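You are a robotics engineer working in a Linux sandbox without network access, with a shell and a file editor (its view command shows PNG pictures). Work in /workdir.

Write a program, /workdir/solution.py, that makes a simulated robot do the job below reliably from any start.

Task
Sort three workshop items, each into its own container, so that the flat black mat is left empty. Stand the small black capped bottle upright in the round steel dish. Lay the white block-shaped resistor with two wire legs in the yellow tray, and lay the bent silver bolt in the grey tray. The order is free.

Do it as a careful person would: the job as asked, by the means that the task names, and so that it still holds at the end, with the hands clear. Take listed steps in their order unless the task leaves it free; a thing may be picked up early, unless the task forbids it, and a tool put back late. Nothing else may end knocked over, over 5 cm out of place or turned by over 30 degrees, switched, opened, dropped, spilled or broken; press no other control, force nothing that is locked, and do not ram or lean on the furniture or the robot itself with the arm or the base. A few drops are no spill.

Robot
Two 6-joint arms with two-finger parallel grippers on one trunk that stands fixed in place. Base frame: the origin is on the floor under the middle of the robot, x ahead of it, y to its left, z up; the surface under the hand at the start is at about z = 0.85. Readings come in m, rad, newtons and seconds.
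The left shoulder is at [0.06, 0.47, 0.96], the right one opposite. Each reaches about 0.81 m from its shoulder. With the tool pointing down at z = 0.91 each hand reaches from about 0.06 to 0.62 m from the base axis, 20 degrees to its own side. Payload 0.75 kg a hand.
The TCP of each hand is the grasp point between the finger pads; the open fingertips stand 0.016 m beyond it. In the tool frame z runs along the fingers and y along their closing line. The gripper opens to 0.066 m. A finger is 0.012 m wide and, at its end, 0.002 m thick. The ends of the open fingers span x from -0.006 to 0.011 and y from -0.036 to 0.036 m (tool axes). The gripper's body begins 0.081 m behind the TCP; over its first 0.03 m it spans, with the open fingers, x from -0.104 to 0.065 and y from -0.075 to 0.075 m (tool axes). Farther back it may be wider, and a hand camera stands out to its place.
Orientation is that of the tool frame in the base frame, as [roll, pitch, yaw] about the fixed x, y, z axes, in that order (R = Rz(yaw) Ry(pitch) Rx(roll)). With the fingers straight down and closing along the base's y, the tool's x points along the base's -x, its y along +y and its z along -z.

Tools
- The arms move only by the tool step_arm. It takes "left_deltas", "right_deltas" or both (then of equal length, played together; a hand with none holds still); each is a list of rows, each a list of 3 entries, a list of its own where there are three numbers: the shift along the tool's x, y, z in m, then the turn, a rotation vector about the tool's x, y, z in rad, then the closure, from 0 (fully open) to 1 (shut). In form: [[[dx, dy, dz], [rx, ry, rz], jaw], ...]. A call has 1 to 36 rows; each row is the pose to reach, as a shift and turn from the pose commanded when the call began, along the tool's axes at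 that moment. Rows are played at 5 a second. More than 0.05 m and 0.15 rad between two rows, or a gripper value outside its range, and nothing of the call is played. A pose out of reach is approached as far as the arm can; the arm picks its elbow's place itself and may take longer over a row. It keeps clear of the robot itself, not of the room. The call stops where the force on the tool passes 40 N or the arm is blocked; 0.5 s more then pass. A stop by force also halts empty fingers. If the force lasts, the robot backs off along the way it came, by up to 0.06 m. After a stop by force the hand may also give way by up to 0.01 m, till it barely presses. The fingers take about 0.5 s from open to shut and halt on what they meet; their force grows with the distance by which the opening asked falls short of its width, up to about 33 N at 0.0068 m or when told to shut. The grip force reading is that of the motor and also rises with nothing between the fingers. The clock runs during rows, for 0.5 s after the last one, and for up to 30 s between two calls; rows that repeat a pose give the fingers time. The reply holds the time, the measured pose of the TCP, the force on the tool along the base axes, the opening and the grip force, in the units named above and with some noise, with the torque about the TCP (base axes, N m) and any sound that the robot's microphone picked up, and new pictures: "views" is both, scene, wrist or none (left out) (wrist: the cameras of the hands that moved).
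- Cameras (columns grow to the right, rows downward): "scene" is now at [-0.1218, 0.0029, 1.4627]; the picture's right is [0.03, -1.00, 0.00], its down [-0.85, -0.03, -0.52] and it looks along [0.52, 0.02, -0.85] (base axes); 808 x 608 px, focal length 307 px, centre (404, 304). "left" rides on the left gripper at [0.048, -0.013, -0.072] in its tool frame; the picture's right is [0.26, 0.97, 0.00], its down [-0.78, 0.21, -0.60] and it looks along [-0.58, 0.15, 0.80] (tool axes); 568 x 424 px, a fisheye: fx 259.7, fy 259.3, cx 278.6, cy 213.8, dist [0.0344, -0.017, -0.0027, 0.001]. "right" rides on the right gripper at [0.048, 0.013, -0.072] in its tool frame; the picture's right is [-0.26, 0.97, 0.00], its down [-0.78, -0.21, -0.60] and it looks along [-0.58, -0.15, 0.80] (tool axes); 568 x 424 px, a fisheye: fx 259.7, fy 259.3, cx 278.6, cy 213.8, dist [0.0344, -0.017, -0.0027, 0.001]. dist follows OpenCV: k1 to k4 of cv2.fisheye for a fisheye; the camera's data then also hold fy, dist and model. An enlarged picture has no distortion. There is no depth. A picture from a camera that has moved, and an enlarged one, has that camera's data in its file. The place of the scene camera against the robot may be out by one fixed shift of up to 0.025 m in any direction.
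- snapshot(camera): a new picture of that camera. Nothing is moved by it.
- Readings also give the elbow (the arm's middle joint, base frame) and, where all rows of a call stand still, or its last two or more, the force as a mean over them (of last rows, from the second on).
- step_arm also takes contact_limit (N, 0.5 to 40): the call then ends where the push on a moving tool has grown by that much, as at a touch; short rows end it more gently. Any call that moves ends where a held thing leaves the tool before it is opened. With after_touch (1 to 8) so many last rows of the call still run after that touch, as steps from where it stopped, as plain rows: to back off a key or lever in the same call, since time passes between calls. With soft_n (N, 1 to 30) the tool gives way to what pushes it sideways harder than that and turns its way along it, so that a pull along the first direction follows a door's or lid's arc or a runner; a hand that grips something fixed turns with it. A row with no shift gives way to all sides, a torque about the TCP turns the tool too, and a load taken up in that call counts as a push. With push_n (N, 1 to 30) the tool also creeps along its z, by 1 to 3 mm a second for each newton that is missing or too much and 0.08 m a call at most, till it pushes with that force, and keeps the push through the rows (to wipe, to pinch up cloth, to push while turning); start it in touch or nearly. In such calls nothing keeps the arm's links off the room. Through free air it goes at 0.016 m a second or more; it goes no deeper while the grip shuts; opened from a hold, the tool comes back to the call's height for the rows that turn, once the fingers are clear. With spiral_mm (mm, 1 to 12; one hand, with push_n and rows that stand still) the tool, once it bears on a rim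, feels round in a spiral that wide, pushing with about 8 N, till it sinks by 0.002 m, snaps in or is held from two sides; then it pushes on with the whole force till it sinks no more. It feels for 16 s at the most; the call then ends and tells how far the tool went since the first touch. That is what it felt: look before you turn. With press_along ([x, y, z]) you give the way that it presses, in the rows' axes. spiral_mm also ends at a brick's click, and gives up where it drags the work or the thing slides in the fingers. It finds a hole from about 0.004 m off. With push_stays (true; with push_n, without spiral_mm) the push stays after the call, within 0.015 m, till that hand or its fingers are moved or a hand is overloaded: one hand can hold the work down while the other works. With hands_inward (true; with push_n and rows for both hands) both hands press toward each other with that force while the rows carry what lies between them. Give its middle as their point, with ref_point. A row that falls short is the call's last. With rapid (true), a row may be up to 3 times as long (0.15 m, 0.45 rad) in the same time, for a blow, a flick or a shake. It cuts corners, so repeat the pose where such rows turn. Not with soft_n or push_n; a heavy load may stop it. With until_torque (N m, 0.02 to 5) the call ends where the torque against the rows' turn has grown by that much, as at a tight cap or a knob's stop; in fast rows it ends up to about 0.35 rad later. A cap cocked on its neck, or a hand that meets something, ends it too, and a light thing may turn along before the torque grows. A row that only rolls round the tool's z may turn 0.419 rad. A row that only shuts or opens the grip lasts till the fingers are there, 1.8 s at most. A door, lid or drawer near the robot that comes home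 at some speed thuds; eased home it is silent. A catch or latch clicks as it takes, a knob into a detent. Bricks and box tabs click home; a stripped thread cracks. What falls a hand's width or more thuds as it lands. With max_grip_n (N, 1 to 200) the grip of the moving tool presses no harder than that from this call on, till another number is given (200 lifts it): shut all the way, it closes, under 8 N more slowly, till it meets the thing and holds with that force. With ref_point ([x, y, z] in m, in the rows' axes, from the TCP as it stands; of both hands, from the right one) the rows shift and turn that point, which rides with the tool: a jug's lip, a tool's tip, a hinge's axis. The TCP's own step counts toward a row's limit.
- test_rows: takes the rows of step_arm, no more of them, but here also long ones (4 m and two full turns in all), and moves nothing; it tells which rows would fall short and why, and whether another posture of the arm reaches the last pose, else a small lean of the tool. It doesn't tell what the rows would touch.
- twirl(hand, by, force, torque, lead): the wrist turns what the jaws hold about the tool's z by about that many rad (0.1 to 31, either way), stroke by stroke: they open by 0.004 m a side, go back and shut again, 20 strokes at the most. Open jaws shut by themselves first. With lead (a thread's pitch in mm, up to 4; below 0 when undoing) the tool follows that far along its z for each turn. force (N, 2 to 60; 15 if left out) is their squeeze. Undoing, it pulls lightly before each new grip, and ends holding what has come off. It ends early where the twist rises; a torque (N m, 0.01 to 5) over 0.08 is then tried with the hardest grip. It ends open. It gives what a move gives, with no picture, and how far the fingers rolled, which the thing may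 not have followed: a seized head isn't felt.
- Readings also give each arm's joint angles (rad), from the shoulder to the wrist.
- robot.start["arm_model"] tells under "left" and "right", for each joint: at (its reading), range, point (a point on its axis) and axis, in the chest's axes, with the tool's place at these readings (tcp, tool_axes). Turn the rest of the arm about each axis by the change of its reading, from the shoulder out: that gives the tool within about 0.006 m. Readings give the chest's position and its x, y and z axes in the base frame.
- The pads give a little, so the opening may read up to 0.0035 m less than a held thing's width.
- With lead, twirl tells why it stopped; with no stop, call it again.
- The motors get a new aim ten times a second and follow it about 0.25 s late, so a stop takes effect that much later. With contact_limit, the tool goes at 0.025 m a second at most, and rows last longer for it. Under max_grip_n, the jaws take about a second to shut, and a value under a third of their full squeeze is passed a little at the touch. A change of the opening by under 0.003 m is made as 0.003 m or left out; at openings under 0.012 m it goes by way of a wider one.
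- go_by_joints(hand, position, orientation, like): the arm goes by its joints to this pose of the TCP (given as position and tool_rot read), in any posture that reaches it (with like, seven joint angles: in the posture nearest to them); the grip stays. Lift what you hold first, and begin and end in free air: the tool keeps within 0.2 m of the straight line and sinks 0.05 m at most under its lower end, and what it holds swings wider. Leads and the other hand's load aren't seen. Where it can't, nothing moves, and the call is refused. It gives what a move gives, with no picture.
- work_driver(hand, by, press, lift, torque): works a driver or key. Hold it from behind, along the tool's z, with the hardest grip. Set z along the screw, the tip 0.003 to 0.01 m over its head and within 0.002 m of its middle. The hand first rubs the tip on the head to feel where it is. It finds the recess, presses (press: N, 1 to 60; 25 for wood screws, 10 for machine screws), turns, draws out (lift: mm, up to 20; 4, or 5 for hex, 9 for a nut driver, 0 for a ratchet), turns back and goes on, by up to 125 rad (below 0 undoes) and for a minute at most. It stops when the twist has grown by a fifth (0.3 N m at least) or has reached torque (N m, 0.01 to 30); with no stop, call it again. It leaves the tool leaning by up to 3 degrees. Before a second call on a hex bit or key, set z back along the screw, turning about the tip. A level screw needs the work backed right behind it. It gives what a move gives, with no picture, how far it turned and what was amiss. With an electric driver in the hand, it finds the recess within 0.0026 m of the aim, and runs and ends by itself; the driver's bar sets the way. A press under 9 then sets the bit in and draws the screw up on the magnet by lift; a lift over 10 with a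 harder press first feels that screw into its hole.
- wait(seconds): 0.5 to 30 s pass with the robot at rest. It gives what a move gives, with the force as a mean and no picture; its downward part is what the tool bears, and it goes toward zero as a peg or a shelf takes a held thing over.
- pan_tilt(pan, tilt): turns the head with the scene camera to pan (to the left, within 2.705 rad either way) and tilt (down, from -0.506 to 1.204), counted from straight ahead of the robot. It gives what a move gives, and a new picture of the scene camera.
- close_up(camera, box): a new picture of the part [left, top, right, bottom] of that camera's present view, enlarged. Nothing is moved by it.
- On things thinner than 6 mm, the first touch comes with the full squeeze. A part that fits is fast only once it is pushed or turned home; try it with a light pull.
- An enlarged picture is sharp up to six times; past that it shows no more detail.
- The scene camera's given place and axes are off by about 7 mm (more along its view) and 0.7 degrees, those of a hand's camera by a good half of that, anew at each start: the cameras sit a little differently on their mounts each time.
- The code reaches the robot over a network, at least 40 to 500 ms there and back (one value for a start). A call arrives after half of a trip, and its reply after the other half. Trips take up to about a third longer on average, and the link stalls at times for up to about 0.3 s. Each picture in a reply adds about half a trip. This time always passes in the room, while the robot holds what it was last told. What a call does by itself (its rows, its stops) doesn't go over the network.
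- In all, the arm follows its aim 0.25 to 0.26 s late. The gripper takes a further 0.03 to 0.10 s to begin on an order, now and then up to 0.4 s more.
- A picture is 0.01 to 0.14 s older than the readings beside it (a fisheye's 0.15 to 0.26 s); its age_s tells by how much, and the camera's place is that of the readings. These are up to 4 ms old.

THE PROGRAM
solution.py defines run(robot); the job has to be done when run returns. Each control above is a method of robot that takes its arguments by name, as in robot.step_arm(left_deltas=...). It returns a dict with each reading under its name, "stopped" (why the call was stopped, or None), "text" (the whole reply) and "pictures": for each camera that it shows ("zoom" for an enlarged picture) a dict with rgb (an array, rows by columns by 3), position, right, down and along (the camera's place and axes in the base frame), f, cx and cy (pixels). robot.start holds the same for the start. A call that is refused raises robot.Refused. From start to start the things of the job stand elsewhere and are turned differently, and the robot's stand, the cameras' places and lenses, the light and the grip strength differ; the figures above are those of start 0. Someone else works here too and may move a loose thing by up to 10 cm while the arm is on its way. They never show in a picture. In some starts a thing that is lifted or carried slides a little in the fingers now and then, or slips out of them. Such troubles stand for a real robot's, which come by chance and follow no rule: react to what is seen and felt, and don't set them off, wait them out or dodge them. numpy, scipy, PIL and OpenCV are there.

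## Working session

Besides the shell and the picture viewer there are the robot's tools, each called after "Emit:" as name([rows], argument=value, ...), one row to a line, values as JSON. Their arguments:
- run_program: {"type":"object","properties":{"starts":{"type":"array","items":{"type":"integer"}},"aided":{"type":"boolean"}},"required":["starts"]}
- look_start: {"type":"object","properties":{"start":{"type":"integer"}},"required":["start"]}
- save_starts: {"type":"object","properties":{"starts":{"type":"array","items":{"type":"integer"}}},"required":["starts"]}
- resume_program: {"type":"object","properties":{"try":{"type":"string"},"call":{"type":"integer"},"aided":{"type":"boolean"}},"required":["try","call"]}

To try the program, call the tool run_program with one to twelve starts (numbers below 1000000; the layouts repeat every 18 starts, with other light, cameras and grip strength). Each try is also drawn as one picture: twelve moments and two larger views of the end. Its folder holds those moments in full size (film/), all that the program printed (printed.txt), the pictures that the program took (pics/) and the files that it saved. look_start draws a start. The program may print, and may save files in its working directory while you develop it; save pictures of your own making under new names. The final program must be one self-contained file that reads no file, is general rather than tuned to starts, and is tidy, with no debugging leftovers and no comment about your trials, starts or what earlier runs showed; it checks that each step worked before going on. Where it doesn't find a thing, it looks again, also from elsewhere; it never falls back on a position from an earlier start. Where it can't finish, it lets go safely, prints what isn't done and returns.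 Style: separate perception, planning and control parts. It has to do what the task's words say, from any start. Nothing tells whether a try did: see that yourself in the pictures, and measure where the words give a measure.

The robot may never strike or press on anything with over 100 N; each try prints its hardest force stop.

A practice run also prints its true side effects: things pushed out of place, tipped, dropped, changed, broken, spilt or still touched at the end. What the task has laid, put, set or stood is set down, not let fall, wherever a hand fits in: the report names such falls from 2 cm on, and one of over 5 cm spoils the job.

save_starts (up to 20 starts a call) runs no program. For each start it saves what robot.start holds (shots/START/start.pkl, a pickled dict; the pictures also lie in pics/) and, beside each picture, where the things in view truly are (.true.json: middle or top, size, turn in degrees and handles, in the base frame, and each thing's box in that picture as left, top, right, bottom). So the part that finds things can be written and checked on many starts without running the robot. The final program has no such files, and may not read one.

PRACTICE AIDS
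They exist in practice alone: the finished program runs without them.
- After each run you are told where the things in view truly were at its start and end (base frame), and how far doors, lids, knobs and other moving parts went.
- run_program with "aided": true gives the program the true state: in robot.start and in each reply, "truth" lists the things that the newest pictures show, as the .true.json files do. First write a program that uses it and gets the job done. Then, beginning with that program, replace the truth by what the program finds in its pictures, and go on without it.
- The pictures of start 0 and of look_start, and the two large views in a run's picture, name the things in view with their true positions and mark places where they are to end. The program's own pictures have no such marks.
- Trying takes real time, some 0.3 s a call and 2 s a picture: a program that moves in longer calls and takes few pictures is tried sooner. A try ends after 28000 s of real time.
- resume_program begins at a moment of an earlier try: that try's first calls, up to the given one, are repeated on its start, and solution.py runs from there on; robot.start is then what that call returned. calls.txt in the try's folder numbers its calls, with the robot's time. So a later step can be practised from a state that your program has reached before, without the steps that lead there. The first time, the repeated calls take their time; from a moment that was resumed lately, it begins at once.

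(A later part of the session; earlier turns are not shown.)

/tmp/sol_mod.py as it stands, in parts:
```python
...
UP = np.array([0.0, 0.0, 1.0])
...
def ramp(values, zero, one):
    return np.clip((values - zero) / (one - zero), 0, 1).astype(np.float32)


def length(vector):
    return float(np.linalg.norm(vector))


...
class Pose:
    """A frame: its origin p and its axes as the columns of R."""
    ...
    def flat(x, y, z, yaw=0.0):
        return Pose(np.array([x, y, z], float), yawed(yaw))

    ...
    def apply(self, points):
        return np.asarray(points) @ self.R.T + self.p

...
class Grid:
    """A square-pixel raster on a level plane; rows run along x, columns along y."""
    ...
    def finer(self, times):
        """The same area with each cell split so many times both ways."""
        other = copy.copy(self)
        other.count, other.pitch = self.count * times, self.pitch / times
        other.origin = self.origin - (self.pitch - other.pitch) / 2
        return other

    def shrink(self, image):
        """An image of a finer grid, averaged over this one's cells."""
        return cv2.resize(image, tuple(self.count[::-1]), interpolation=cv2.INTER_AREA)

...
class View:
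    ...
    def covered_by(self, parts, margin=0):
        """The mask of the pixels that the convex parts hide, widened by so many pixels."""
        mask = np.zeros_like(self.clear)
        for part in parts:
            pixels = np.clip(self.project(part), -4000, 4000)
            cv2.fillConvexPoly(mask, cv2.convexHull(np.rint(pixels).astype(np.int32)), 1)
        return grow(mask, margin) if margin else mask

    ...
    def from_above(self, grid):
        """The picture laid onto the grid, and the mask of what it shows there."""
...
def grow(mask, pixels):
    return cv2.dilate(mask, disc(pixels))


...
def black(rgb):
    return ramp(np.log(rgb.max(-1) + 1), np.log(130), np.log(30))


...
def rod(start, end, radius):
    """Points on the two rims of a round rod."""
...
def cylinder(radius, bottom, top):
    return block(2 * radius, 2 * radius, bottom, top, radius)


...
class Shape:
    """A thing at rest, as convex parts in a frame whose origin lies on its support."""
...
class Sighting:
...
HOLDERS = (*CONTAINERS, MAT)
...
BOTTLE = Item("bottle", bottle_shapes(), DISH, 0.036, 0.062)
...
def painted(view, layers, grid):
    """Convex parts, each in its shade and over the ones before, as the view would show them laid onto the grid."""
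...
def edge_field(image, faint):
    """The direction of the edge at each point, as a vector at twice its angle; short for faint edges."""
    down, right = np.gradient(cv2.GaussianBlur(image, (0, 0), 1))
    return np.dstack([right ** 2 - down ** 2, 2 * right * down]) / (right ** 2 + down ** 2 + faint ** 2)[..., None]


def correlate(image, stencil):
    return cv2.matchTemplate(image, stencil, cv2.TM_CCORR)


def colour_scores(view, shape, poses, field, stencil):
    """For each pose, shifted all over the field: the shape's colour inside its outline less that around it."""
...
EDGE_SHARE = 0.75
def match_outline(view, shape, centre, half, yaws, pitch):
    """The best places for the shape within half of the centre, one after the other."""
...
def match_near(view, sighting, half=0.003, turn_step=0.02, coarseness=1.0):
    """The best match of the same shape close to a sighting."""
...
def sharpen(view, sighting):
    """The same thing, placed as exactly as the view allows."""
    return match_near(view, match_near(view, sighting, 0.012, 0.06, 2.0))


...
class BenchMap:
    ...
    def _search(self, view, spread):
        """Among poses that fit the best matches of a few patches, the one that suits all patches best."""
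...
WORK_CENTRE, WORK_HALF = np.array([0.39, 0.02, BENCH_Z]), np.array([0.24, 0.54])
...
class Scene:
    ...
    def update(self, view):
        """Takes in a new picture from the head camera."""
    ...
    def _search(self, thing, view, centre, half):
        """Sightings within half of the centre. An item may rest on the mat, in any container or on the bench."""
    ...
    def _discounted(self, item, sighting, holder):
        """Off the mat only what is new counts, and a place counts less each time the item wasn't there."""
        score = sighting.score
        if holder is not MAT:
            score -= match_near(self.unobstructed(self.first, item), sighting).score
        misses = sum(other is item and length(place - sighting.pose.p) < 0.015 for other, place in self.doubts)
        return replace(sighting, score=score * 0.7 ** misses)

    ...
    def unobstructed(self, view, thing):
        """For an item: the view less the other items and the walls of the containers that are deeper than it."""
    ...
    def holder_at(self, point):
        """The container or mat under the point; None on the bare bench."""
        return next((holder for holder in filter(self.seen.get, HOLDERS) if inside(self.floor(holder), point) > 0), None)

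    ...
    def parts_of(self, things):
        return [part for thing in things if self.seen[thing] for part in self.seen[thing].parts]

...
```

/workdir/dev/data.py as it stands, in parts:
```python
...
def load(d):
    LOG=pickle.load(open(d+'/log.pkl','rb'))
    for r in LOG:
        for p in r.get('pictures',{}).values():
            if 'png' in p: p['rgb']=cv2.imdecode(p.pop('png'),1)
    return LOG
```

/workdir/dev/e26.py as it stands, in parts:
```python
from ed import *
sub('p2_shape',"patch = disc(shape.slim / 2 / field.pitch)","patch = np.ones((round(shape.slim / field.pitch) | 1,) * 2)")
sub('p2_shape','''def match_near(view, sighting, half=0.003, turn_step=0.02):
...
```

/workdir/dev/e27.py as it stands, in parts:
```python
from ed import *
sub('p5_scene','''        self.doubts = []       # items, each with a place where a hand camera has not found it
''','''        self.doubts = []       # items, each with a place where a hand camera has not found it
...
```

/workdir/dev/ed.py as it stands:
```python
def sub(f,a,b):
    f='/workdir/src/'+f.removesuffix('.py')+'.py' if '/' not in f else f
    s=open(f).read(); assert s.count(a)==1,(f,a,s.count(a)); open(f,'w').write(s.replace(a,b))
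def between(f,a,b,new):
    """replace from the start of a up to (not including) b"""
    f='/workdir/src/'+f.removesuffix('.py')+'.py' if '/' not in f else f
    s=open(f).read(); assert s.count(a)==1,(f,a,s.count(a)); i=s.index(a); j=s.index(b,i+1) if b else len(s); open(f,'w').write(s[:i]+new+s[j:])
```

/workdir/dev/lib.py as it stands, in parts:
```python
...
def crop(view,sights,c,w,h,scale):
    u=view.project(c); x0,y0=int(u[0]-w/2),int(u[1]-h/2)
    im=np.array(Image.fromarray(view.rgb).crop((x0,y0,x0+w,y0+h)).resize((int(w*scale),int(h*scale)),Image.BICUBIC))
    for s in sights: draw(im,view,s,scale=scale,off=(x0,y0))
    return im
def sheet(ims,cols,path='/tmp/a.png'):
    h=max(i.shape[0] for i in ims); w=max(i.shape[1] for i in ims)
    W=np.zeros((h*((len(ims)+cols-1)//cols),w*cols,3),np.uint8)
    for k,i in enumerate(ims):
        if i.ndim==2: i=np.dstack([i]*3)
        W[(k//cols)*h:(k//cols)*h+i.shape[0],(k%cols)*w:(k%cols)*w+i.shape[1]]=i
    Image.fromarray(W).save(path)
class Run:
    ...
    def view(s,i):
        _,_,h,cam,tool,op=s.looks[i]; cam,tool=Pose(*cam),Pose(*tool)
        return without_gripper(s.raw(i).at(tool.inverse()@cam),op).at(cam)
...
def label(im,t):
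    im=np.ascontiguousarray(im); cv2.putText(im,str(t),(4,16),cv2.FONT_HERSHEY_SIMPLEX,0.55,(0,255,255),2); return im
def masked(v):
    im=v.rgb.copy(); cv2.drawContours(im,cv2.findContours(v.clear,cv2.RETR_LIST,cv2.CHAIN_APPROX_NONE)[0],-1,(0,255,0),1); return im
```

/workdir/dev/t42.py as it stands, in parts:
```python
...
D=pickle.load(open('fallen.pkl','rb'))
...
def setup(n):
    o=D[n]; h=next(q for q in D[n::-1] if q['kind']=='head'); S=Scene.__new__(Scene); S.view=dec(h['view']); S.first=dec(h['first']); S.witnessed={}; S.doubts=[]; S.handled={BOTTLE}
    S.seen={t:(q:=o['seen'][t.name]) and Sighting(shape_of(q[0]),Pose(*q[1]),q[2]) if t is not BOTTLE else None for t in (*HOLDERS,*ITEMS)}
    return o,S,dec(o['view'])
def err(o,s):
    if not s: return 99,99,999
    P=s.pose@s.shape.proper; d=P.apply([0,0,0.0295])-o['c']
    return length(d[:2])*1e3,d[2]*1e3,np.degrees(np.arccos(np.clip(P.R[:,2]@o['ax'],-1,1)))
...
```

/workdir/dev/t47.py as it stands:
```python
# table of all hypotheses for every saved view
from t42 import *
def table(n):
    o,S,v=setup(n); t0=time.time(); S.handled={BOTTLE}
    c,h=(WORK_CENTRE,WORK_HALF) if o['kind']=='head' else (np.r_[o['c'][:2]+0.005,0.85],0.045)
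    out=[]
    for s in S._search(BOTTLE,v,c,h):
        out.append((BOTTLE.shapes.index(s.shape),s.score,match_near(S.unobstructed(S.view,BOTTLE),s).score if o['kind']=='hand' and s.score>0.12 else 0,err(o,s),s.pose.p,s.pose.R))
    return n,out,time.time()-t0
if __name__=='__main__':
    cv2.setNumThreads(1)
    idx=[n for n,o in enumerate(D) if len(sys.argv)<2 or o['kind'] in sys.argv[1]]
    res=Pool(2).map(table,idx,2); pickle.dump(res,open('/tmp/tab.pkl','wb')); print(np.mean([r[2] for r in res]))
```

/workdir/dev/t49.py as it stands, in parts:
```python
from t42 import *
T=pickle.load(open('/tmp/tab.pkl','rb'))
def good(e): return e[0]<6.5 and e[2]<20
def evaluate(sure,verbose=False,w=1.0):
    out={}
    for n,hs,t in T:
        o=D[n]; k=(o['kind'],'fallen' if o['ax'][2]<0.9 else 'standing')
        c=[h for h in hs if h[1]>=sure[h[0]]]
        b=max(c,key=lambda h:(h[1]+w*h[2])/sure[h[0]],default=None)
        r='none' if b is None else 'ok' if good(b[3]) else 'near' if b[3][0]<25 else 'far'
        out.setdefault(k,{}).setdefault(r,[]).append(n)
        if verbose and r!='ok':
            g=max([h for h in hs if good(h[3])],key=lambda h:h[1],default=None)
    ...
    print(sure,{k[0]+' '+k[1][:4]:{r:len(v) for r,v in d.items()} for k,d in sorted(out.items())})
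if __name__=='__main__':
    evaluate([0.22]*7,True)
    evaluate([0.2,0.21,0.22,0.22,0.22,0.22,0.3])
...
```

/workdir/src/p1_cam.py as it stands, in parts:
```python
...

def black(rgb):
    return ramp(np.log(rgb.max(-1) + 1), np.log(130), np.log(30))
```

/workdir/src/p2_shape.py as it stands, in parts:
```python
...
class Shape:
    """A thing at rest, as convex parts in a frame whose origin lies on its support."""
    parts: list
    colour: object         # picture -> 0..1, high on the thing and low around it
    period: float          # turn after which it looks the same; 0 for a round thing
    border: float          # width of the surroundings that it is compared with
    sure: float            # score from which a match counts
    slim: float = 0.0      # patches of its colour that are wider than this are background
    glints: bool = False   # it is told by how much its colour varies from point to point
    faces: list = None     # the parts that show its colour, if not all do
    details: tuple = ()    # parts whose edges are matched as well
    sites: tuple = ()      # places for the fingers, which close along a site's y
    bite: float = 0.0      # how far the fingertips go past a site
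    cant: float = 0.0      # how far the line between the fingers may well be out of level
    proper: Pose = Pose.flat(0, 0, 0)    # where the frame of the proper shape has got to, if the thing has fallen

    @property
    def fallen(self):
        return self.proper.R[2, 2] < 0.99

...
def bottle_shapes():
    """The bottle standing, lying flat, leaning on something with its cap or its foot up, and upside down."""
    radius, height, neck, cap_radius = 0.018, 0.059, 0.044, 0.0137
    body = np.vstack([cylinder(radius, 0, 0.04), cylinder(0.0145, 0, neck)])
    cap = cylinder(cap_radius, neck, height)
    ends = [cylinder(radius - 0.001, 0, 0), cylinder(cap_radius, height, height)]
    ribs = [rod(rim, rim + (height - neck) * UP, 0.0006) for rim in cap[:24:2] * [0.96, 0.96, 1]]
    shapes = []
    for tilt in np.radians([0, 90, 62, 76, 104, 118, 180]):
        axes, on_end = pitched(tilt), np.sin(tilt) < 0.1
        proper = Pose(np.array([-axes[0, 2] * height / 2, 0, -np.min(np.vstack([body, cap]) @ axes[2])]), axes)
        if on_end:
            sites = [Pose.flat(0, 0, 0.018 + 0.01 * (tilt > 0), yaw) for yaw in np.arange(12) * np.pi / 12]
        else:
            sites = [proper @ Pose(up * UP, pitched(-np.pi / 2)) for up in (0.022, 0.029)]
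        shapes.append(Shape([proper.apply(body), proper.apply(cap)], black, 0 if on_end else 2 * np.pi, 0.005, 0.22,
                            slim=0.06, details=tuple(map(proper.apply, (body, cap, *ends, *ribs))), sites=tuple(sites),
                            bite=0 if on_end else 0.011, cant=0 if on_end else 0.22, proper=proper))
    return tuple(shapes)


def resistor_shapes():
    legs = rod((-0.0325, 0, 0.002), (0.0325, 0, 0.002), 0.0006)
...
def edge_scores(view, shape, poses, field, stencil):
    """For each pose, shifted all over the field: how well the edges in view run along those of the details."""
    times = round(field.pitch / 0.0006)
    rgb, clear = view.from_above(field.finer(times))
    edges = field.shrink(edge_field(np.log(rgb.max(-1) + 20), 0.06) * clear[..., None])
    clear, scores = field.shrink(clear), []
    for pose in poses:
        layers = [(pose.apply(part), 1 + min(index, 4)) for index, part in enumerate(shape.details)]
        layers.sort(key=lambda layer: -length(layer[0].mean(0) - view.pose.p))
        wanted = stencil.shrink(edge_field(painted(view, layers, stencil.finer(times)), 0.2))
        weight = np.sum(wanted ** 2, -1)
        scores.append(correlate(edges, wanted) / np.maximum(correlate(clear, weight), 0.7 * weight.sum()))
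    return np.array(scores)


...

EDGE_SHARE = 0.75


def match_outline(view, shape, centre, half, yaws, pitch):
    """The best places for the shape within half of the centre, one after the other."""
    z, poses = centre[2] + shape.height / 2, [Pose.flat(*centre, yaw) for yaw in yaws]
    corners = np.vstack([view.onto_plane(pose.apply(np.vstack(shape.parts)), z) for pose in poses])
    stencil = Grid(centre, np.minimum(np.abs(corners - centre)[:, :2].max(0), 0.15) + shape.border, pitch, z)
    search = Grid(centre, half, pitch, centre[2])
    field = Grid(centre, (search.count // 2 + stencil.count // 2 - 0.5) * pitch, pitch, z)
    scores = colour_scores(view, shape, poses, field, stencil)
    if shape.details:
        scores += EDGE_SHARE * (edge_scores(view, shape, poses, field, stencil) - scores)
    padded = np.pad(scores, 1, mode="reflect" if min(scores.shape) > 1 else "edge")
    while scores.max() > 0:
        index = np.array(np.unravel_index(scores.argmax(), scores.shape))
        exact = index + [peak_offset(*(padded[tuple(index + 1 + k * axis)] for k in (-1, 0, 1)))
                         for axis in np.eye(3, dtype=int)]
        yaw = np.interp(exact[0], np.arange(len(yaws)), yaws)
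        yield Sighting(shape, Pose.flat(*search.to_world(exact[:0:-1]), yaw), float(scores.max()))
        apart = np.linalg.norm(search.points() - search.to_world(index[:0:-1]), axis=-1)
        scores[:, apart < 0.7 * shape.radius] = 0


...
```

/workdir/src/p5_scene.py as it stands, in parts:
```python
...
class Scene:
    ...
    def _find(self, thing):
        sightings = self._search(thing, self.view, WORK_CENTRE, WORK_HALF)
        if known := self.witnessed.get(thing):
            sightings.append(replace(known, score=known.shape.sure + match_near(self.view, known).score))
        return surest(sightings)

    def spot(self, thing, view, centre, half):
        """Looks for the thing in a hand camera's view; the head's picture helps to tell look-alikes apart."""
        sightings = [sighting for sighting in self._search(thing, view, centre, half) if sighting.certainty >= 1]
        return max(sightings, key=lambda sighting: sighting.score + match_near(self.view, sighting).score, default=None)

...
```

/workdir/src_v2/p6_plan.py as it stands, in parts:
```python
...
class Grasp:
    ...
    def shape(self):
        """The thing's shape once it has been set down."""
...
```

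View /tmp/a.png

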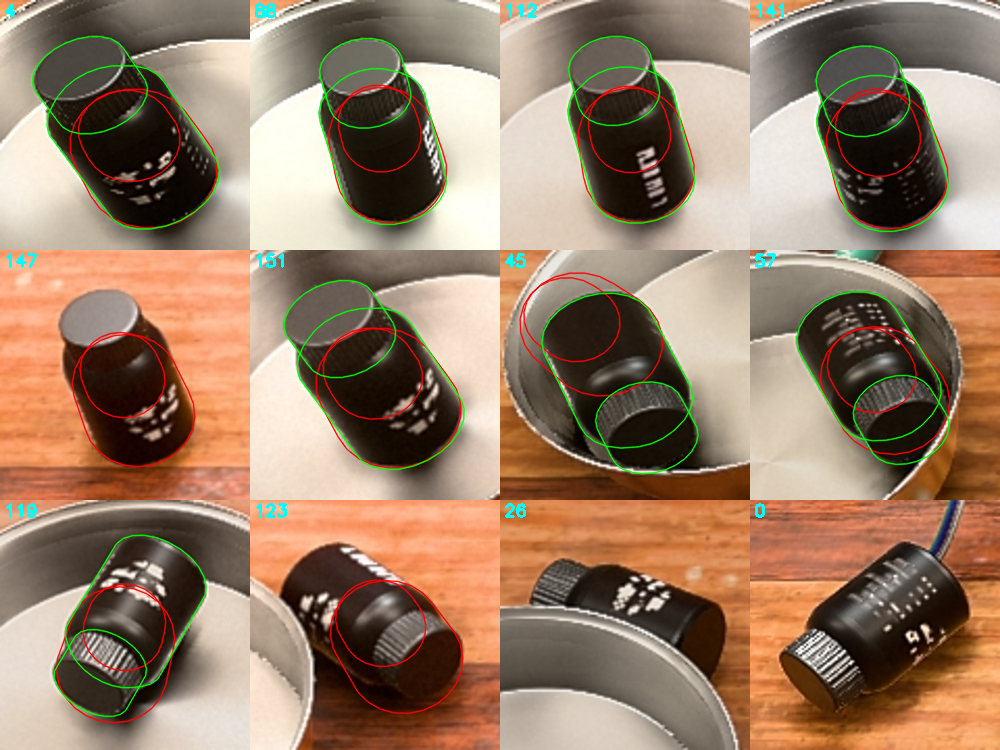

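```bash
cd /workdir/dev; cat > t51.py <<'E'
from t42 import *
ims=[]
for n in (0,147,123,57):
    o,S,v=setup(n); d=cv2.GaussianBlur(cv2.absdiff(v.rgb,S.first.rgb),(0,0),1.5).max(-1)
    print(v.rgb.shape,np.percentile(d,[50,90,97,99]))
    im=v.rgb.copy(); im[grow((d>20).astype(np.uint8),14)==0]//=4; ims.append(cv2.resize(im,None,fx=0.45,fy=0.45,interpolation=cv2.INTER_AREA))
sheet(ims,2)
o,S,v=setup(4)
import sol_mod
for k,sh in enumerate(BOTTLE.shapes):
  for pitch in (0.0005,0.001,0.0015):
    a=[]
    for yaw in (0,1.5,3):
        pose=Pose.flat(0.4,0.2,0.85,yaw); st=Grid(pose.p,0.07,pitch,0.87); times=round(pitch/0.0006)
        layers=[(pose.apply(part),1+min(i,4)) for i,part in enumerate(sh.details)]; layers.sort(key=lambda l:-length(l[0].mean(0)-v.pose.p))
        a.append(np.sum(st.shrink(edge_field(painted(v,layers,st.finer(times)),0.2))**2)*pitch**2*1e4)
    print(k,pitch,np.array(a),end=' | ')
  print()
E
python t51.py
```

```text
(608, 1899, 3) [ 1.  2.  5. 50.]
(608, 1898, 3) [ 3.  6.  9. 72.]
(608, 1903, 3) [ 3.  5.  9. 79.]
(608, 1898, 3) [  4.  12.  62. 119.]
0 0.0005 [5.12 5.12 5.11] | 0 0.001 [4.51 4.5  4.49] | 0 0.0015 [4.   4.01 3.98] | 
1 0.0005 [5.24 5.73 4.95] | 1 0.001 [4.64 5.15 4.29] | 1 0.0015 [4.12 4.52 3.73] | 
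2 0.0005 [6.22 5.53 4.03] | 2 0.001 [5.45 4.94 3.48] | 2 0.0015 [4.77 4.37 3.03] | 
3 0.0005 [5.79 5.96 4.61] | 3 0.001 [5.15 5.27 4.06] | 3 0.0015 [4.54 4.6  3.56] | 
4 0.0005 [4.53 5.36 5.14] | 4 0.001 [4.   4.78 4.56] | 4 0.0015 [3.5  4.19 3.94] | 
5 0.0005 [3.63 5.1  5.23] | 5 0.001 [3.23 4.5  4.61] | 5 0.0015 [2.84 4.02 4.07] | 
6 0.0005 [4.94 4.93 4.95] | 6 0.001 [4.4  4.4  4.37] | 6 0.0015 [3.91 3.92 3.88] | 
```

View /tmp/a.png

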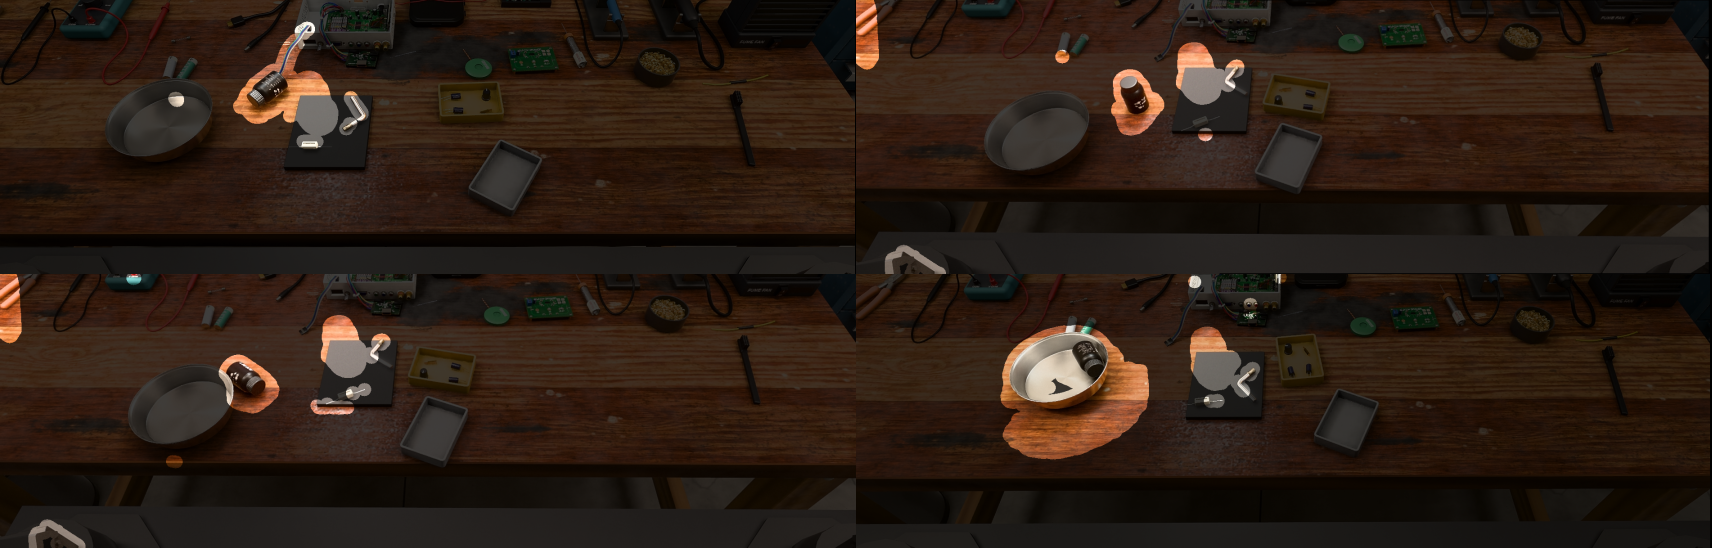

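```bash
cd /workdir/dev; cat > t52.py <<'E'
from t49 import *
import sol_mod as M
def make(radius=0.018,height=0.059,neck=0.044,cap_radius=0.0137,shoulder=0.04,neck_r=0.0145,rib=0.0006,nrib=2,foot=0.001):
    body=np.vstack([cylinder(radius,0,shoulder),cylinder(neck_r,0,neck)]); cap=cylinder(cap_radius,neck,height)
    ends=[cylinder(radius-foot,0,0),cylinder(cap_radius,height,height)]
    ribs=[rod(rim,rim+(height-neck)*UP,rib) for rim in cap[:24:nrib]*[0.96,0.96,1]] if nrib else []
    return [replace(s,parts=[s.proper.apply(body),s.proper.apply(cap)],details=tuple(map(s.proper.apply,(body,cap,*ends,*ribs)))) for s in BOTTLE.shapes]
CFG=dict(shades=[1,2,3,4,5],faint=0.06,tf=0.2,power=0.0,sigma=1.0)
def edge_field2(image,faint,sigma):
    down,right=np.gradient(cv2.GaussianBlur(image,(0,0),sigma))
    return np.dstack([right**2-down**2,2*right*down])/(right**2+down**2+faint**2)[...,None]
def edge_scores(view,shape,poses,field,stencil):
    times=round(field.pitch/0.0006)
    rgb,clear=view.from_above(field.finer(times))
    edges=field.shrink(edge_field2(np.log(rgb.max(-1)+20),CFG['faint'],CFG['sigma'])*clear[...,None])
    clear,scores=field.shrink(clear),[]
    for pose in poses:
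        layers=[(pose.apply(part),CFG['shades'][min(index,4)]) for index,part in enumerate(shape.details)]
        layers.sort(key=lambda layer:-length(layer[0].mean(0)-view.pose.p))
        wanted=stencil.shrink(edge_field2(painted(view,layers,stencil.finer(times)),CFG['tf'],CFG['sigma']))
        weight=np.sum(wanted**2,-1); area=weight.sum()*field.pitch**2
        scores.append(correlate(edges,wanted)/np.maximum(correlate(clear,weight),0.7*weight.sum())*(area/5e-4)**CFG['power'])
    return np.array(scores)
M.edge_scores=edge_scores
CASES=[]
for n,hs,t in T:
    g=max([h for h in hs if good(h[3]) and h[3][2]<6],key=lambda h:h[1],default=None)
    if g: CASES.append((n,g))
CASES=CASES[::3]
V={n:(lambda o,S,v:S.unobstructed(v,BOTTLE))(*setup(n)) for n,g in CASES}
def trial(k):
    sh=make(**k); M.EDGE_SHARE=1.0
    s=np.array([match_near(V[n],Sighting(sh[g[0]],Pose(g[4],g[5]),0)).score for n,g in CASES]); hd=np.array([D[n]['kind']=='head' for n,g in CASES])
    return k,s[hd].mean(),s[~hd].mean()
if __name__=='__main__':
    cv2.setNumThreads(1); print(len(CASES))
    ks=[{}]+[{k:v} for k,vs in dict(radius=(0.0168,0.0174,0.0186),height=(0.0575,0.0605),neck=(0.0425,0.0455),cap_radius=(0.013,0.0144),shoulder=(0.038,0.042),neck_r=(0.012,0.016),nrib=(0,1),foot=(0,0.002)).items() for v in vs]
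    for r in Pool(2).imap(trial,ks): print(r[0],'%.3f %.3f'%r[1:],flush=True)
E
time python t52.py; cat /tmp/t48.out; pgrep -f t48.py | wc -l
```

```text
48
{} 0.406 0.461
{'radius': 0.0168} 0.436 0.468
{'radius': 0.0174} 0.432 0.477
{'radius': 0.0186} 0.359 0.412
{'height': 0.0575} 0.465 0.518
{'height': 0.0605} 0.347 0.413
{'neck': 0.0425} 0.376 0.429
{'neck': 0.0455} 0.449 0.513
{'cap_radius': 0.013} 0.417 0.474
{'cap_radius': 0.0144} 0.375 0.434
{'shoulder': 0.038} 0.405 0.464
{'shoulder': 0.042} 0.403 0.454
{'neck_r': 0.012} 0.394 0.454
{'neck_r': 0.016} 0.416 0.461
{'nrib': 0} 0.695 0.719
{'nrib': 1} 0.365 0.417
{'foot': 0} 0.406 0.458
{'foot': 0.002} 0.405 0.456
3
real	1m12.836s
user	1m9.946s
sys	0m0.367s
```

```bash
cd /workdir/dev; cat > t53.py <<'E'
from t52 import *
import ast
base=ast.literal_eval(sys.argv[1]); var=ast.literal_eval(sys.argv[2])
cv2.setNumThreads(1)
ks=[base]+[{**base,k:v} for k,vs in var.items() for v in vs]
for r in Pool(2).imap(trial,ks): print({k:v for k,v in r[0].items() if base.get(k)!=v},'%.3f %.3f'%r[1:],flush=True)
E
python t53.py "{'nrib':0,'radius':0.0174}" "{'radius':(0.017,0.0178),'height':(0.057,0.058,0.06),'neck':(0.043,0.045,0.046),'cap_radius':(0.0128,0.0132,0.0142),'shoulder':(0.038,0.039,0.041,0.042),'neck_r':(0.0125,0.0135,0.0155)}"
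```

```text
{} 0.741 0.755
{'radius': 0.017} 0.743 0.752
{'radius': 0.0178} 0.719 0.737
{'height': 0.057} 0.756 0.795
{'height': 0.058} 0.767 0.785
{'height': 0.06} 0.681 0.716
{'neck': 0.043} 0.725 0.742
{'neck': 0.045} 0.762 0.793
{'neck': 0.046} 0.773 0.816
{'cap_radius': 0.0128} 0.775 0.792
{'cap_radius': 0.0132} 0.775 0.790
{'cap_radius': 0.0142} 0.674 0.697
{'shoulder': 0.038} 0.734 0.752
{'shoulder': 0.039} 0.739 0.754
{'shoulder': 0.041} 0.741 0.752
{'shoulder': 0.042} 0.736 0.745
{'neck_r': 0.0125} 0.725 0.740
{'neck_r': 0.0135} 0.730 0.748
{'neck_r': 0.0155} 0.749 0.759
```

```bash
cd /workdir/dev; python t53.py "{'nrib':0,'radius':0.0173,'height':0.058,'neck':0.046,'cap_radius':0.0131,'neck_r':0.015}" "{'radius':(0.017,0.0176),'height':(0.057,0.0575,0.0585),'neck':(0.045,0.047,0.048),'cap_radius':(0.0128,0.0134),'shoulder':(0.039,0.041,0.042,0.043),'neck_r':(0.012,0.0135,0.016),'nrib':(2,),'foot':(0,0.002)}"; python - <<'E'
from t42 import *
o,S,v=setup(39); ims=[]
for n in (39,42,74,100):
    o,S,v=setup(n); g=Grid(o['c'],0.04,0.00016,o['c'][2]); rgb,clear=v.from_above(g); ims.append(np.ascontiguousarray((255*(rgb/255)**0.6).astype(np.uint8)[::-1,::-1]))
sheet(ims,2)
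E
```

```text
{} 0.797 0.832
{'radius': 0.017} 0.798 0.830
{'radius': 0.0176} 0.787 0.818
{'height': 0.057} 0.743 0.774
{'height': 0.0575} 0.774 0.808
{'height': 0.0585} 0.806 0.846
{'neck': 0.045} 0.822 0.855
{'neck': 0.047} 0.751 0.769
{'neck': 0.048} 0.733 0.737
{'cap_radius': 0.0128} 0.785 0.821
{'cap_radius': 0.0134} 0.794 0.828
{'shoulder': 0.039} 0.797 0.832
{'shoulder': 0.041} 0.792 0.829
{'shoulder': 0.042} 0.785 0.822
{'shoulder': 0.043} 0.774 0.816
{'neck_r': 0.012} 0.820 0.848
{'neck_r': 0.0135} 0.810 0.849
{'neck_r': 0.016} 0.777 0.813
{'nrib': 2} 0.532 0.598
{'foot': 0} 0.799 0.836
{'foot': 0.002} 0.794 0.827
```

View /tmp/a.png

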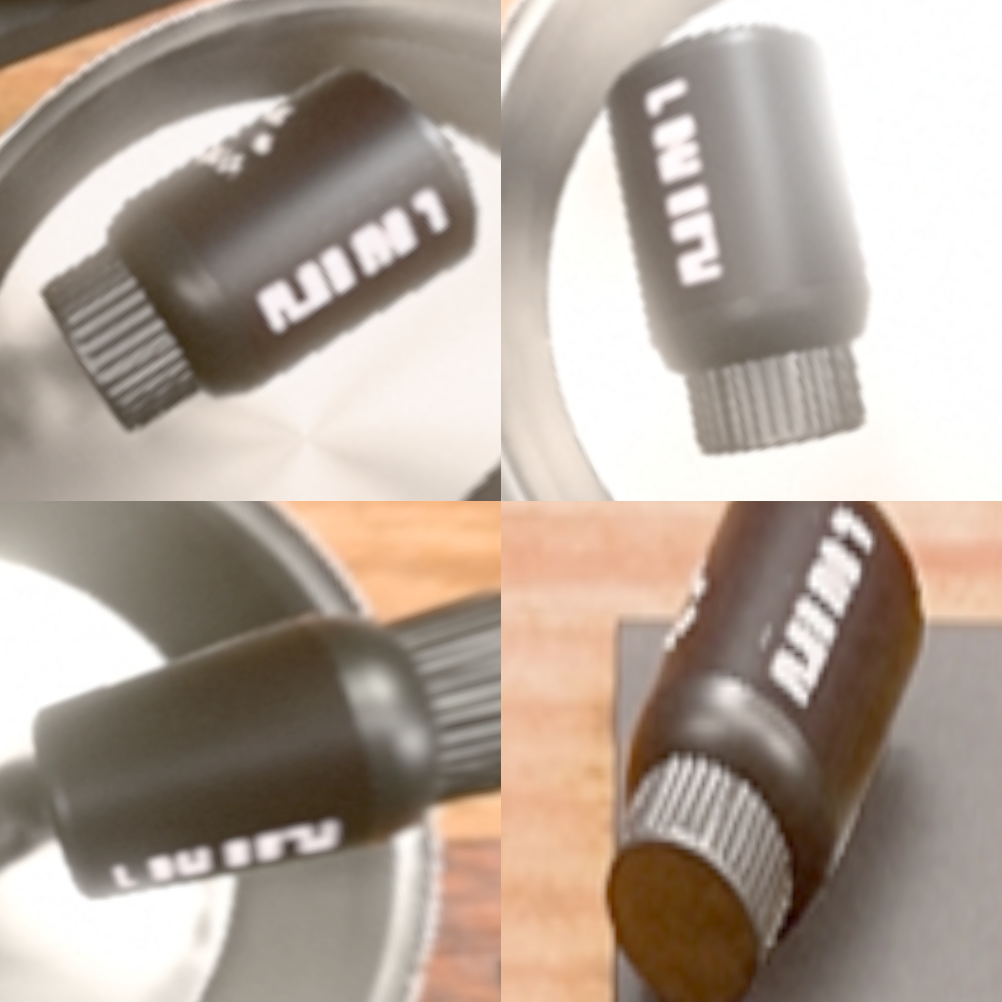

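```bash
cd /workdir/dev; cat /tmp/t48.out; pgrep -f t48.py | wc -l; cat > t54.py <<'E'
from t52 import *
import ast
DIMS=dict(nrib=0,radius=0.0173,height=0.0585,neck=0.045,cap_radius=0.0132,neck_r=0.013)
def hyps(n):
    o=D[n]; hs=next(h for m,h,t in T if m==n); out=[(h[0],Pose(h[4],h[5])) for h in sorted(hs,key=lambda h:-h[1])[:4]]
    tilt=np.arccos(o['ax'][2]); k=min(range(7),key=lambda k:abs(np.arccos(BOTTLE.shapes[k].proper.R[2,2])-tilt)); yaw=np.arctan2(o['ax'][1],o['ax'][0])
    flip={0:6,6:0,1:1,2:5,5:2,3:4,4:3}[k]
    for kk,y in ((k,yaw),(flip,yaw+np.pi)):
        sh=BOTTLE.shapes[kk]; out.append((kk,Pose.flat(*(o['c']-UP*sh.proper.apply([0,0,0.0295])[2]),y if sh.period else 0)))
    return out
def case(n):
    o,S,v=setup(n); v=S.unobstructed(v,BOTTLE); out={}
    CFG.update(shades=[1,2,3,4,5],power=0.0); M.EDGE_SHARE=0.75; sh=make(**DIMS)
    H=[(k,sharpen(v,Sighting(sh[k],p,0)).pose) for k,p in hyps(n)]
    rows=[]
    for k,p in H:
        row={'k':k,'err':err(o,Sighting(sh[k],p,0))}
        for name,(dims,cfg,share) in VARS.items():
            CFG.update(shades=[1,2,3,4,5],faint=0.06,tf=0.2,power=0.0,sigma=1.0); CFG.update(cfg); M.EDGE_SHARE=share
            s=make(**{**DIMS,**dims})[k]; m=next(match_outline(v,s,p.p,0.001,[p.yaw],0.0005),None); row[name]=m.score if m else 0
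        rows.append(row)
    return n,rows
VARS={'plain':({},{},1.0),'colour':({},{},0.0),'pow1':({},{'power':1.0},1.0),'ribs':({'nrib':2},{},1.0),'ribs1':({'nrib':2},{'power':1.0},1.0),
 'sil':({},{'shades':[4,5,6,7,6]},1.0),'sil1':({},{'shades':[4,5,6,7,6],'power':1.0},1.0),'f03':({},{'faint':0.03},1.0),'f03p':({},{'faint':0.03,'power':1.0},1.0),'f12':({},{'faint':0.12},1.0)}
if __name__=='__main__':
    cv2.setNumThreads(1)
    pickle.dump(Pool(2).map(case,range(len(D)),4),open('/tmp/var.pkl','wb'))
E
time python t54.py
cat > t55.py <<'E'
from t49 import *
R=pickle.load(open('/tmp/var.pkl','rb'))
def ev(name,f):
    m={}
    for n,rows in R:
        g=[f(r) for r in rows if good(r['err'])]; b=[f(r) for r in rows if r['err'][0]>12 or r['err'][2]>35]
        if g and b: m.setdefault(D[n]['kind']+('F' if D[n]['ax'][2]<0.9 else 'S'),[]).append((max(g)/max(max(b),1e-3),max(g),n))
    print('%-16s'%name,' | '.join('%s %d/%d min %.2f q10 %.2f med %.2f s%.2f'%(k,sum(x[0]>1 for x in v),len(v),*np.percentile([x[0] for x in v],[0,10,50]),min(x[1] for x in v)) for k,v in sorted(m.items())))
if __name__=='__main__':
  for name in R[0][1][0]:
    if name not in ('k','err'): ev(name,lambda r:r[name])
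  for a,b in (('plain','pow1'),('ribs','ribs1'),('sil','sil1'),('f03','f03p')):
    ev(a+' sqrt',lambda r:np.sqrt(abs(r[a]*r[b])))
    for w in (0.25,0.5): ev(a+' sqrt+c%.2f'%w,lambda r:(1-w)*np.sqrt(abs(r[a]*r[b]))+w*r['colour'])
E
python t55.py
```

```text
3
plain            handF 91/91 min 1.09 q10 1.53 med 1.84 s0.50 | handS 18/18 min 1.10 q10 1.24 med 1.44 s0.41 | headF 35/36 min 0.84 q10 1.28 med 1.62 s0.45 | headS 13/13 min 1.16 q10 1.20 med 1.38 s0.76
colour           handF 55/91 min 0.49 q10 0.64 med 1.08 s0.11 | handS 16/18 min 0.91 q10 1.00 med 1.16 s0.07 | headF 27/36 min 0.45 q10 0.75 med 1.10 s0.14 | headS 1/13 min 0.79 q10 0.80 med 0.89 s0.35
pow1             handF 91/91 min 1.12 q10 1.39 med 1.64 s0.25 | handS 18/18 min 1.05 q10 1.18 med 1.37 s0.23 | headF 34/36 min 0.82 q10 1.32 med 1.63 s0.27 | headS 13/13 min 1.12 q10 1.17 med 1.30 s0.44
ribs             handF 90/91 min 0.99 q10 1.26 med 1.63 s0.29 | handS 15/18 min 0.75 q10 0.89 med 1.23 s0.23 | headF 32/36 min 0.81 q10 1.01 med 1.35 s0.33 | headS 2/13 min 0.59 q10 0.66 med 0.76 s0.37
ribs1            handF 89/91 min 0.97 q10 1.30 med 1.77 s0.23 | handS 17/18 min 0.95 q10 1.04 med 1.31 s0.17 | headF 34/36 min 0.90 q10 1.19 med 1.73 s0.33 | headS 12/13 min 0.98 q10 1.01 med 1.11 s0.37
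sil              handF 91/91 min 1.12 q10 1.49 med 1.71 s0.45 | handS 18/18 min 1.27 q10 1.33 med 1.65 s0.38 | headF 35/36 min 0.92 q10 1.28 med 1.57 s0.38 | headS 13/13 min 1.17 q10 1.25 med 1.36 s0.69
sil1             handF 91/91 min 1.15 q10 1.42 med 1.66 s0.38 | handS 18/18 min 1.15 q10 1.16 med 1.54 s0.31 | headF 34/36 min 0.80 q10 1.30 med 1.59 s0.37 | headS 13/13 min 1.12 q10 1.20 med 1.35 s0.65
f03              handF 91/91 min 1.23 q10 1.45 med 1.80 s0.71 | handS 18/18 min 1.19 q10 1.27 med 1.45 s0.55 | headF 35/36 min 0.84 q10 1.26 med 1.59 s0.49 | headS 13/13 min 1.18 q10 1.20 med 1.33 s0.90
f03p             handF 91/91 min 1.11 q10 1.34 med 1.60 s0.31 | handS 18/18 min 1.16 q10 1.19 med 1.40 s0.31 | headF 34/36 min 0.76 q10 1.26 med 1.59 s0.30 | headS 13/13 min 1.13 q10 1.19 med 1.28 s0.51
f12              handF 89/91 min 0.95 q10 1.58 med 1.89 s0.29 | handS 17/18 min 1.00 q10 1.18 med 1.37 s0.23 | headF 35/36 min 0.82 q10 1.28 med 1.67 s0.35 | headS 13/13 min 1.17 q10 1.22 med 1.40 s0.57
plain sqrt       handF 91/91 min 1.10 q10 1.52 med 1.75 s0.36 | handS 18/18 min 1.08 q10 1.22 med 1.39 s0.30 | headF 35/36 min 0.88 q10 1.32 med 1.63 s0.35 | headS 13/13 min 1.18 q10 1.19 med 1.36 s0.58
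plain sqrt+c0.25 handF 91/91 min 1.09 q10 1.40 med 1.59 s0.31 | handS 18/18 min 1.10 q10 1.24 med 1.38 s0.25 | headF 34/36 min 0.86 q10 1.26 med 1.52 s0.34 | headS 13/13 min 1.12 q10 1.13 med 1.22 s0.55
plain sqrt+c0.50 handF 91/91 min 1.06 q10 1.19 med 1.43 s0.27 | handS 18/18 min 1.14 q10 1.27 med 1.33 s0.20 | headF 34/36 min 0.84 q10 1.09 med 1.38 s0.32 | headS 13/13 min 1.04 q10 1.05 med 1.11 s0.48
ribs sqrt        handF 90/91 min 0.98 q10 1.39 med 1.69 s0.26 | handS 15/18 min 0.87 q10 0.95 med 1.28 s0.20 | headF 34/36 min 0.90 q10 1.17 med 1.55 s0.33 | headS 7/13 min 0.77 q10 0.87 med 1.02 s0.37
ribs sqrt+c0.25  handF 90/91 min 0.98 q10 1.27 med 1.57 s0.24 | handS 16/18 min 0.93 q10 1.00 med 1.26 s0.18 | headF 34/36 min 0.88 q10 1.13 med 1.45 s0.32 | headS 3/13 min 0.83 q10 0.87 med 0.97 s0.40
ribs sqrt+c0.50  handF 88/91 min 0.97 q10 1.10 med 1.43 s0.22 | handS 18/18 min 1.02 q10 1.07 med 1.24 s0.15 | headF 33/36 min 0.85 q10 1.04 med 1.34 s0.31 | headS 4/13 min 0.87 q10 0.88 med 0.92 s0.38
sil sqrt         handF 91/91 min 1.14 q10 1.47 med 1.71 s0.41 | handS 18/18 min 1.21 q10 1.24 med 1.59 s0.34 | headF 34/36 min 0.86 q10 1.29 med 1.60 s0.37 | headS 13/13 min 1.15 q10 1.23 med 1.35 s0.68
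sil sqrt+c0.25   handF 91/91 min 1.12 q10 1.39 med 1.61 s0.35 | handS 18/18 min 1.23 q10 1.27 med 1.51 s0.28 | headF 34/36 min 0.85 q10 1.24 med 1.50 s0.35 | headS 13/13 min 1.11 q10 1.18 med 1.23 s0.60
sil sqrt+c0.50   handF 91/91 min 1.09 q10 1.24 med 1.45 s0.29 | handS 18/18 min 1.26 q10 1.32 med 1.49 s0.22 | headF 34/36 min 0.84 q10 1.10 med 1.38 s0.33 | headS 13/13 min 1.06 q10 1.07 med 1.12 s0.52
f03 sqrt         handF 91/91 min 1.24 q10 1.49 med 1.70 s0.50 | handS 18/18 min 1.18 q10 1.23 med 1.41 s0.41 | headF 35/36 min 0.81 q10 1.33 med 1.59 s0.38 | headS 13/13 min 1.19 q10 1.21 med 1.34 s0.68
f03 sqrt+c0.25   handF 91/91 min 1.21 q10 1.36 med 1.59 s0.41 | handS 18/18 min 1.20 q10 1.24 med 1.39 s0.33 | headF 34/36 min 0.81 q10 1.23 med 1.51 s0.36 | headS 13/13 min 1.13 q10 1.14 med 1.22 s0.61
f03 sqrt+c0.50   handF 91/91 min 1.09 q10 1.19 med 1.44 s0.31 | handS 18/18 min 1.23 q10 1.27 med 1.38 s0.25 | headF 34/36 min 0.81 q10 1.08 med 1.38 s0.34 | headS 13/13 min 1.01 q10 1.06 med 1.13 s0.53
real	3m12.355s
user	5m12.255s
sys	0m0.746s
```

```bash
cd /workdir/dev; pkill -f t48.py; cat > e29.py <<'E'
from ed import *
sub('p2_shape','''    colour: object         # picture -> 0..1, high on the thing and low around it
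''','''    colour: object         # picture -> 0..1, high on the thing and low around it; None if edges tell it better
''')
sub('p2_shape','''    faces: list = None     # the parts that show its colour, if not all do
    details: tuple = ()    # parts whose edges are matched as well
''','''    faces: list = None     # what is looked for in pictures, if not just its parts
''')
between('p2_shape','''    radius, height, neck, cap_radius''','''    shapes = []''','''    radius, height, neck, cap_radius = 0.0174, 0.0585, 0.045, 0.0132
    parts = [np.vstack([cylinder(radius, 0, 0.04), cylinder(cap_radius, 0, neck)]), cylinder(cap_radius, neck, height)]
    ends = [cylinder(radius - 0.001, 0, 0), cylinder(cap_radius, height, height)]
''')
sub('p2_shape',"np.vstack([body, cap]) @ axes[2]","np.vstack(parts) @ axes[2]")
between('p2_shape','''        shapes.append(Shape([proper.apply(body)''','''    return tuple(shapes)


def resistor''','''        faces = [proper.apply(part) for part in (*parts, *ends)]
        shapes.append(Shape(faces[:2], None, 0 if on_end else 2 * np.pi, 0.005, 0.4, faces=faces, sites=tuple(sites),
                            bite=0 if on_end else 0.011, cant=0 if on_end else 0.22, proper=proper))
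''')
sub('p2_shape',"those of the details","those of the shape")
sub('p2_shape',"np.log(rgb.max(-1) + 20), 0.06)","np.log(rgb.max(-1) + 20), 0.04)")
sub('p2_shape',"[(pose.apply(part), 1 + min(index, 4)) for index, part in enumerate(shape.details)]","[(pose.apply(part), shade) for shade, part in enumerate(shape.faces, 4)]")
sub('p2_shape','''EDGE_SHARE = 0.75


''','')
sub('p2_shape','''    scores = colour_scores(view, shape, poses, field, stencil)
    if shape.details:
        scores += EDGE_SHARE * (edge_scores(view, shape, poses, field, stencil) - scores)
''','''    scores = (colour_scores if shape.colour else edge_scores)(view, shape, poses, field, stencil)
''')
sub('p1_cam','''def black(rgb):
    return ramp(np.log(rgb.max(-1) + 1), np.log(130), np.log(30))


''','')
sub('p5_scene','''        sightings = self._search(thing, self.view, WORK_CENTRE, WORK_HALF)
''','''        sightings = self._search(thing, self.view if thing in HOLDERS else self._news(), WORK_CENTRE, WORK_HALF)
''')
sub('p5_scene','''    def spot(self''','''    def _news(self):
        """The head's view of the mat, the containers and what else has changed since the first picture."""
        view = copy.copy(self.view)
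        changed = cv2.GaussianBlur(cv2.absdiff(view.rgb, self.first.rgb), (0, 0), 1.5).max(-1) > 20
        view.clear = view.clear & (grow(changed.astype(np.uint8), 16) | view.covered_by(self.parts_of(HOLDERS), 70))
        return view

    def spot(self''')
sub('/workdir/dev/t47.py',"S._search(BOTTLE,v,c,h)","S._search(BOTTLE,S._news() if o['kind']=='head' else v,c,h)")
E
python e29.py; time timeout 570 python t47.py head
```

```text
18.317372915696126
real	7m39.276s
user	14m35.354s
sys	0m16.621s
```

```bash
cd /workdir/dev; cp /tmp/tab.pkl /tmp/tab_head.pkl; python - <<'E'
from t49 import *
evaluate([0.4]*7,True)
print(np.array(sorted(max([h[1] for h in hs if good(h[3])],default=0) for n,hs,t in T)))
print(np.array(sorted(max([h[1] for h in hs if h[3][0]>40],default=0) for n,hs,t in T)))
E
(python t47.py hand > /tmp/t47.out 2>&1; python t48.py 011 012 > /tmp/t48.out 2>&1 ) &> /dev/null &
```

```text
0 ('head', 'fallen') tilt 90 far s3 0.46+0.00 e171/48 | true None
7 ('head', 'fallen') tilt 69 far s3 0.46+0.00 e263/26 | true None
26 ('head', 'fallen') tilt 90 far s1 0.45+0.00 e197/153 | true None
30 ('head', 'fallen') tilt 90 far s1 0.45+0.00 e205/82 | true None
123 ('head', 'fallen') tilt 90 near s1 0.50+0.00 e5/176 | true s3 0.42+0.00
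[0.4, 0.4, 0.4, 0.4, 0.4, 0.4, 0.4] {'head fall': {'far': 4, 'ok': 31, 'near': 1}, 'head stan': {'ok': 13}}
[0.   0.   0.   0.   0.42 0.52 0.61 0.66 0.68 0.71 0.72 0.73 0.73 0.73 0.74 0.74 0.74 0.74 0.75 0.75 0.76 0.76 0.76 0.76 0.77 0.78 0.79 0.79 0.79 0.79 0.8  0.8  0.81 0.81 0.82 0.82 0.82 0.82 0.83
 0.83 0.83 0.84 0.84 0.84 0.86 0.86 0.87 0.9  0.91]
[0.31 0.38 0.38 0.38 0.38 0.38 0.38 0.39 0.39 0.4  0.4  0.41 0.41 0.44 0.45 0.45 0.45 0.45 0.45 0.45 0.45 0.45 0.46 0.46 0.46 0.46 0.46 0.46 0.46 0.46 0.46 0.47 0.47 0.47 0.47 0.47 0.47 0.48 0.49
 0.53 0.53 0.54 0.54 0.54 0.54 0.54 0.54 0.54 0.54]
```

```bash
cd /workdir/dev; cat > t56.py <<'E'
from t42 import *
ims=[]
for n in map(int,sys.argv[1:]):
    o,S,v=setup(n); v=S.unobstructed(S._news() if o['kind']=='head' else v,BOTTLE)
    tilt=np.arccos(o['ax'][2]); sh=min(BOTTLE.shapes,key=lambda s:abs(np.arccos(s.proper.R[2,2])-tilt))
    s=Sighting(sh,Pose.flat(*(o['c']-UP*sh.proper.apply([0,0,0.0295])[2]),np.arctan2(o['ax'][1],o['ax'][0])),0)
    q=sharpen(v,s); h=S.holder_at(q.pose.p); print(n,o['c'],q.pose.p,'%.2f'%q.score,np.array(err(o,q)),h and h.name,'disc %.2f'%S._discounted(BOTTLE,q,h).score)
    v.rgb=masked(v); w=240; ims.append(label(crop(v,[q],o['c'],w,w,300/w),n))
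sheet(ims,5)
E
python t56.py 0 7 26 30 123
```

```text
0 [0.43 0.28 0.87] [0.43 0.28 0.85] 0.78 [2.36 0.   0.75] None disc 0.78
7 [0.17 0.43 0.86] [0.17 0.43 0.83] 0.62 [3.76 0.   7.15] None disc 0.57
26 [0.38 0.15 0.87] [0.38 0.15 0.85] 0.40 [2.02 0.   0.35] None disc 0.40
30 [0.39 0.15 0.87] [0.39 0.15 0.85] 0.48 [1.45 0.   0.09] None disc 0.43
123 [0.4  0.32 0.87] [0.4  0.32 0.85] 0.69 [0.41 0.   1.99] None disc 0.64
```

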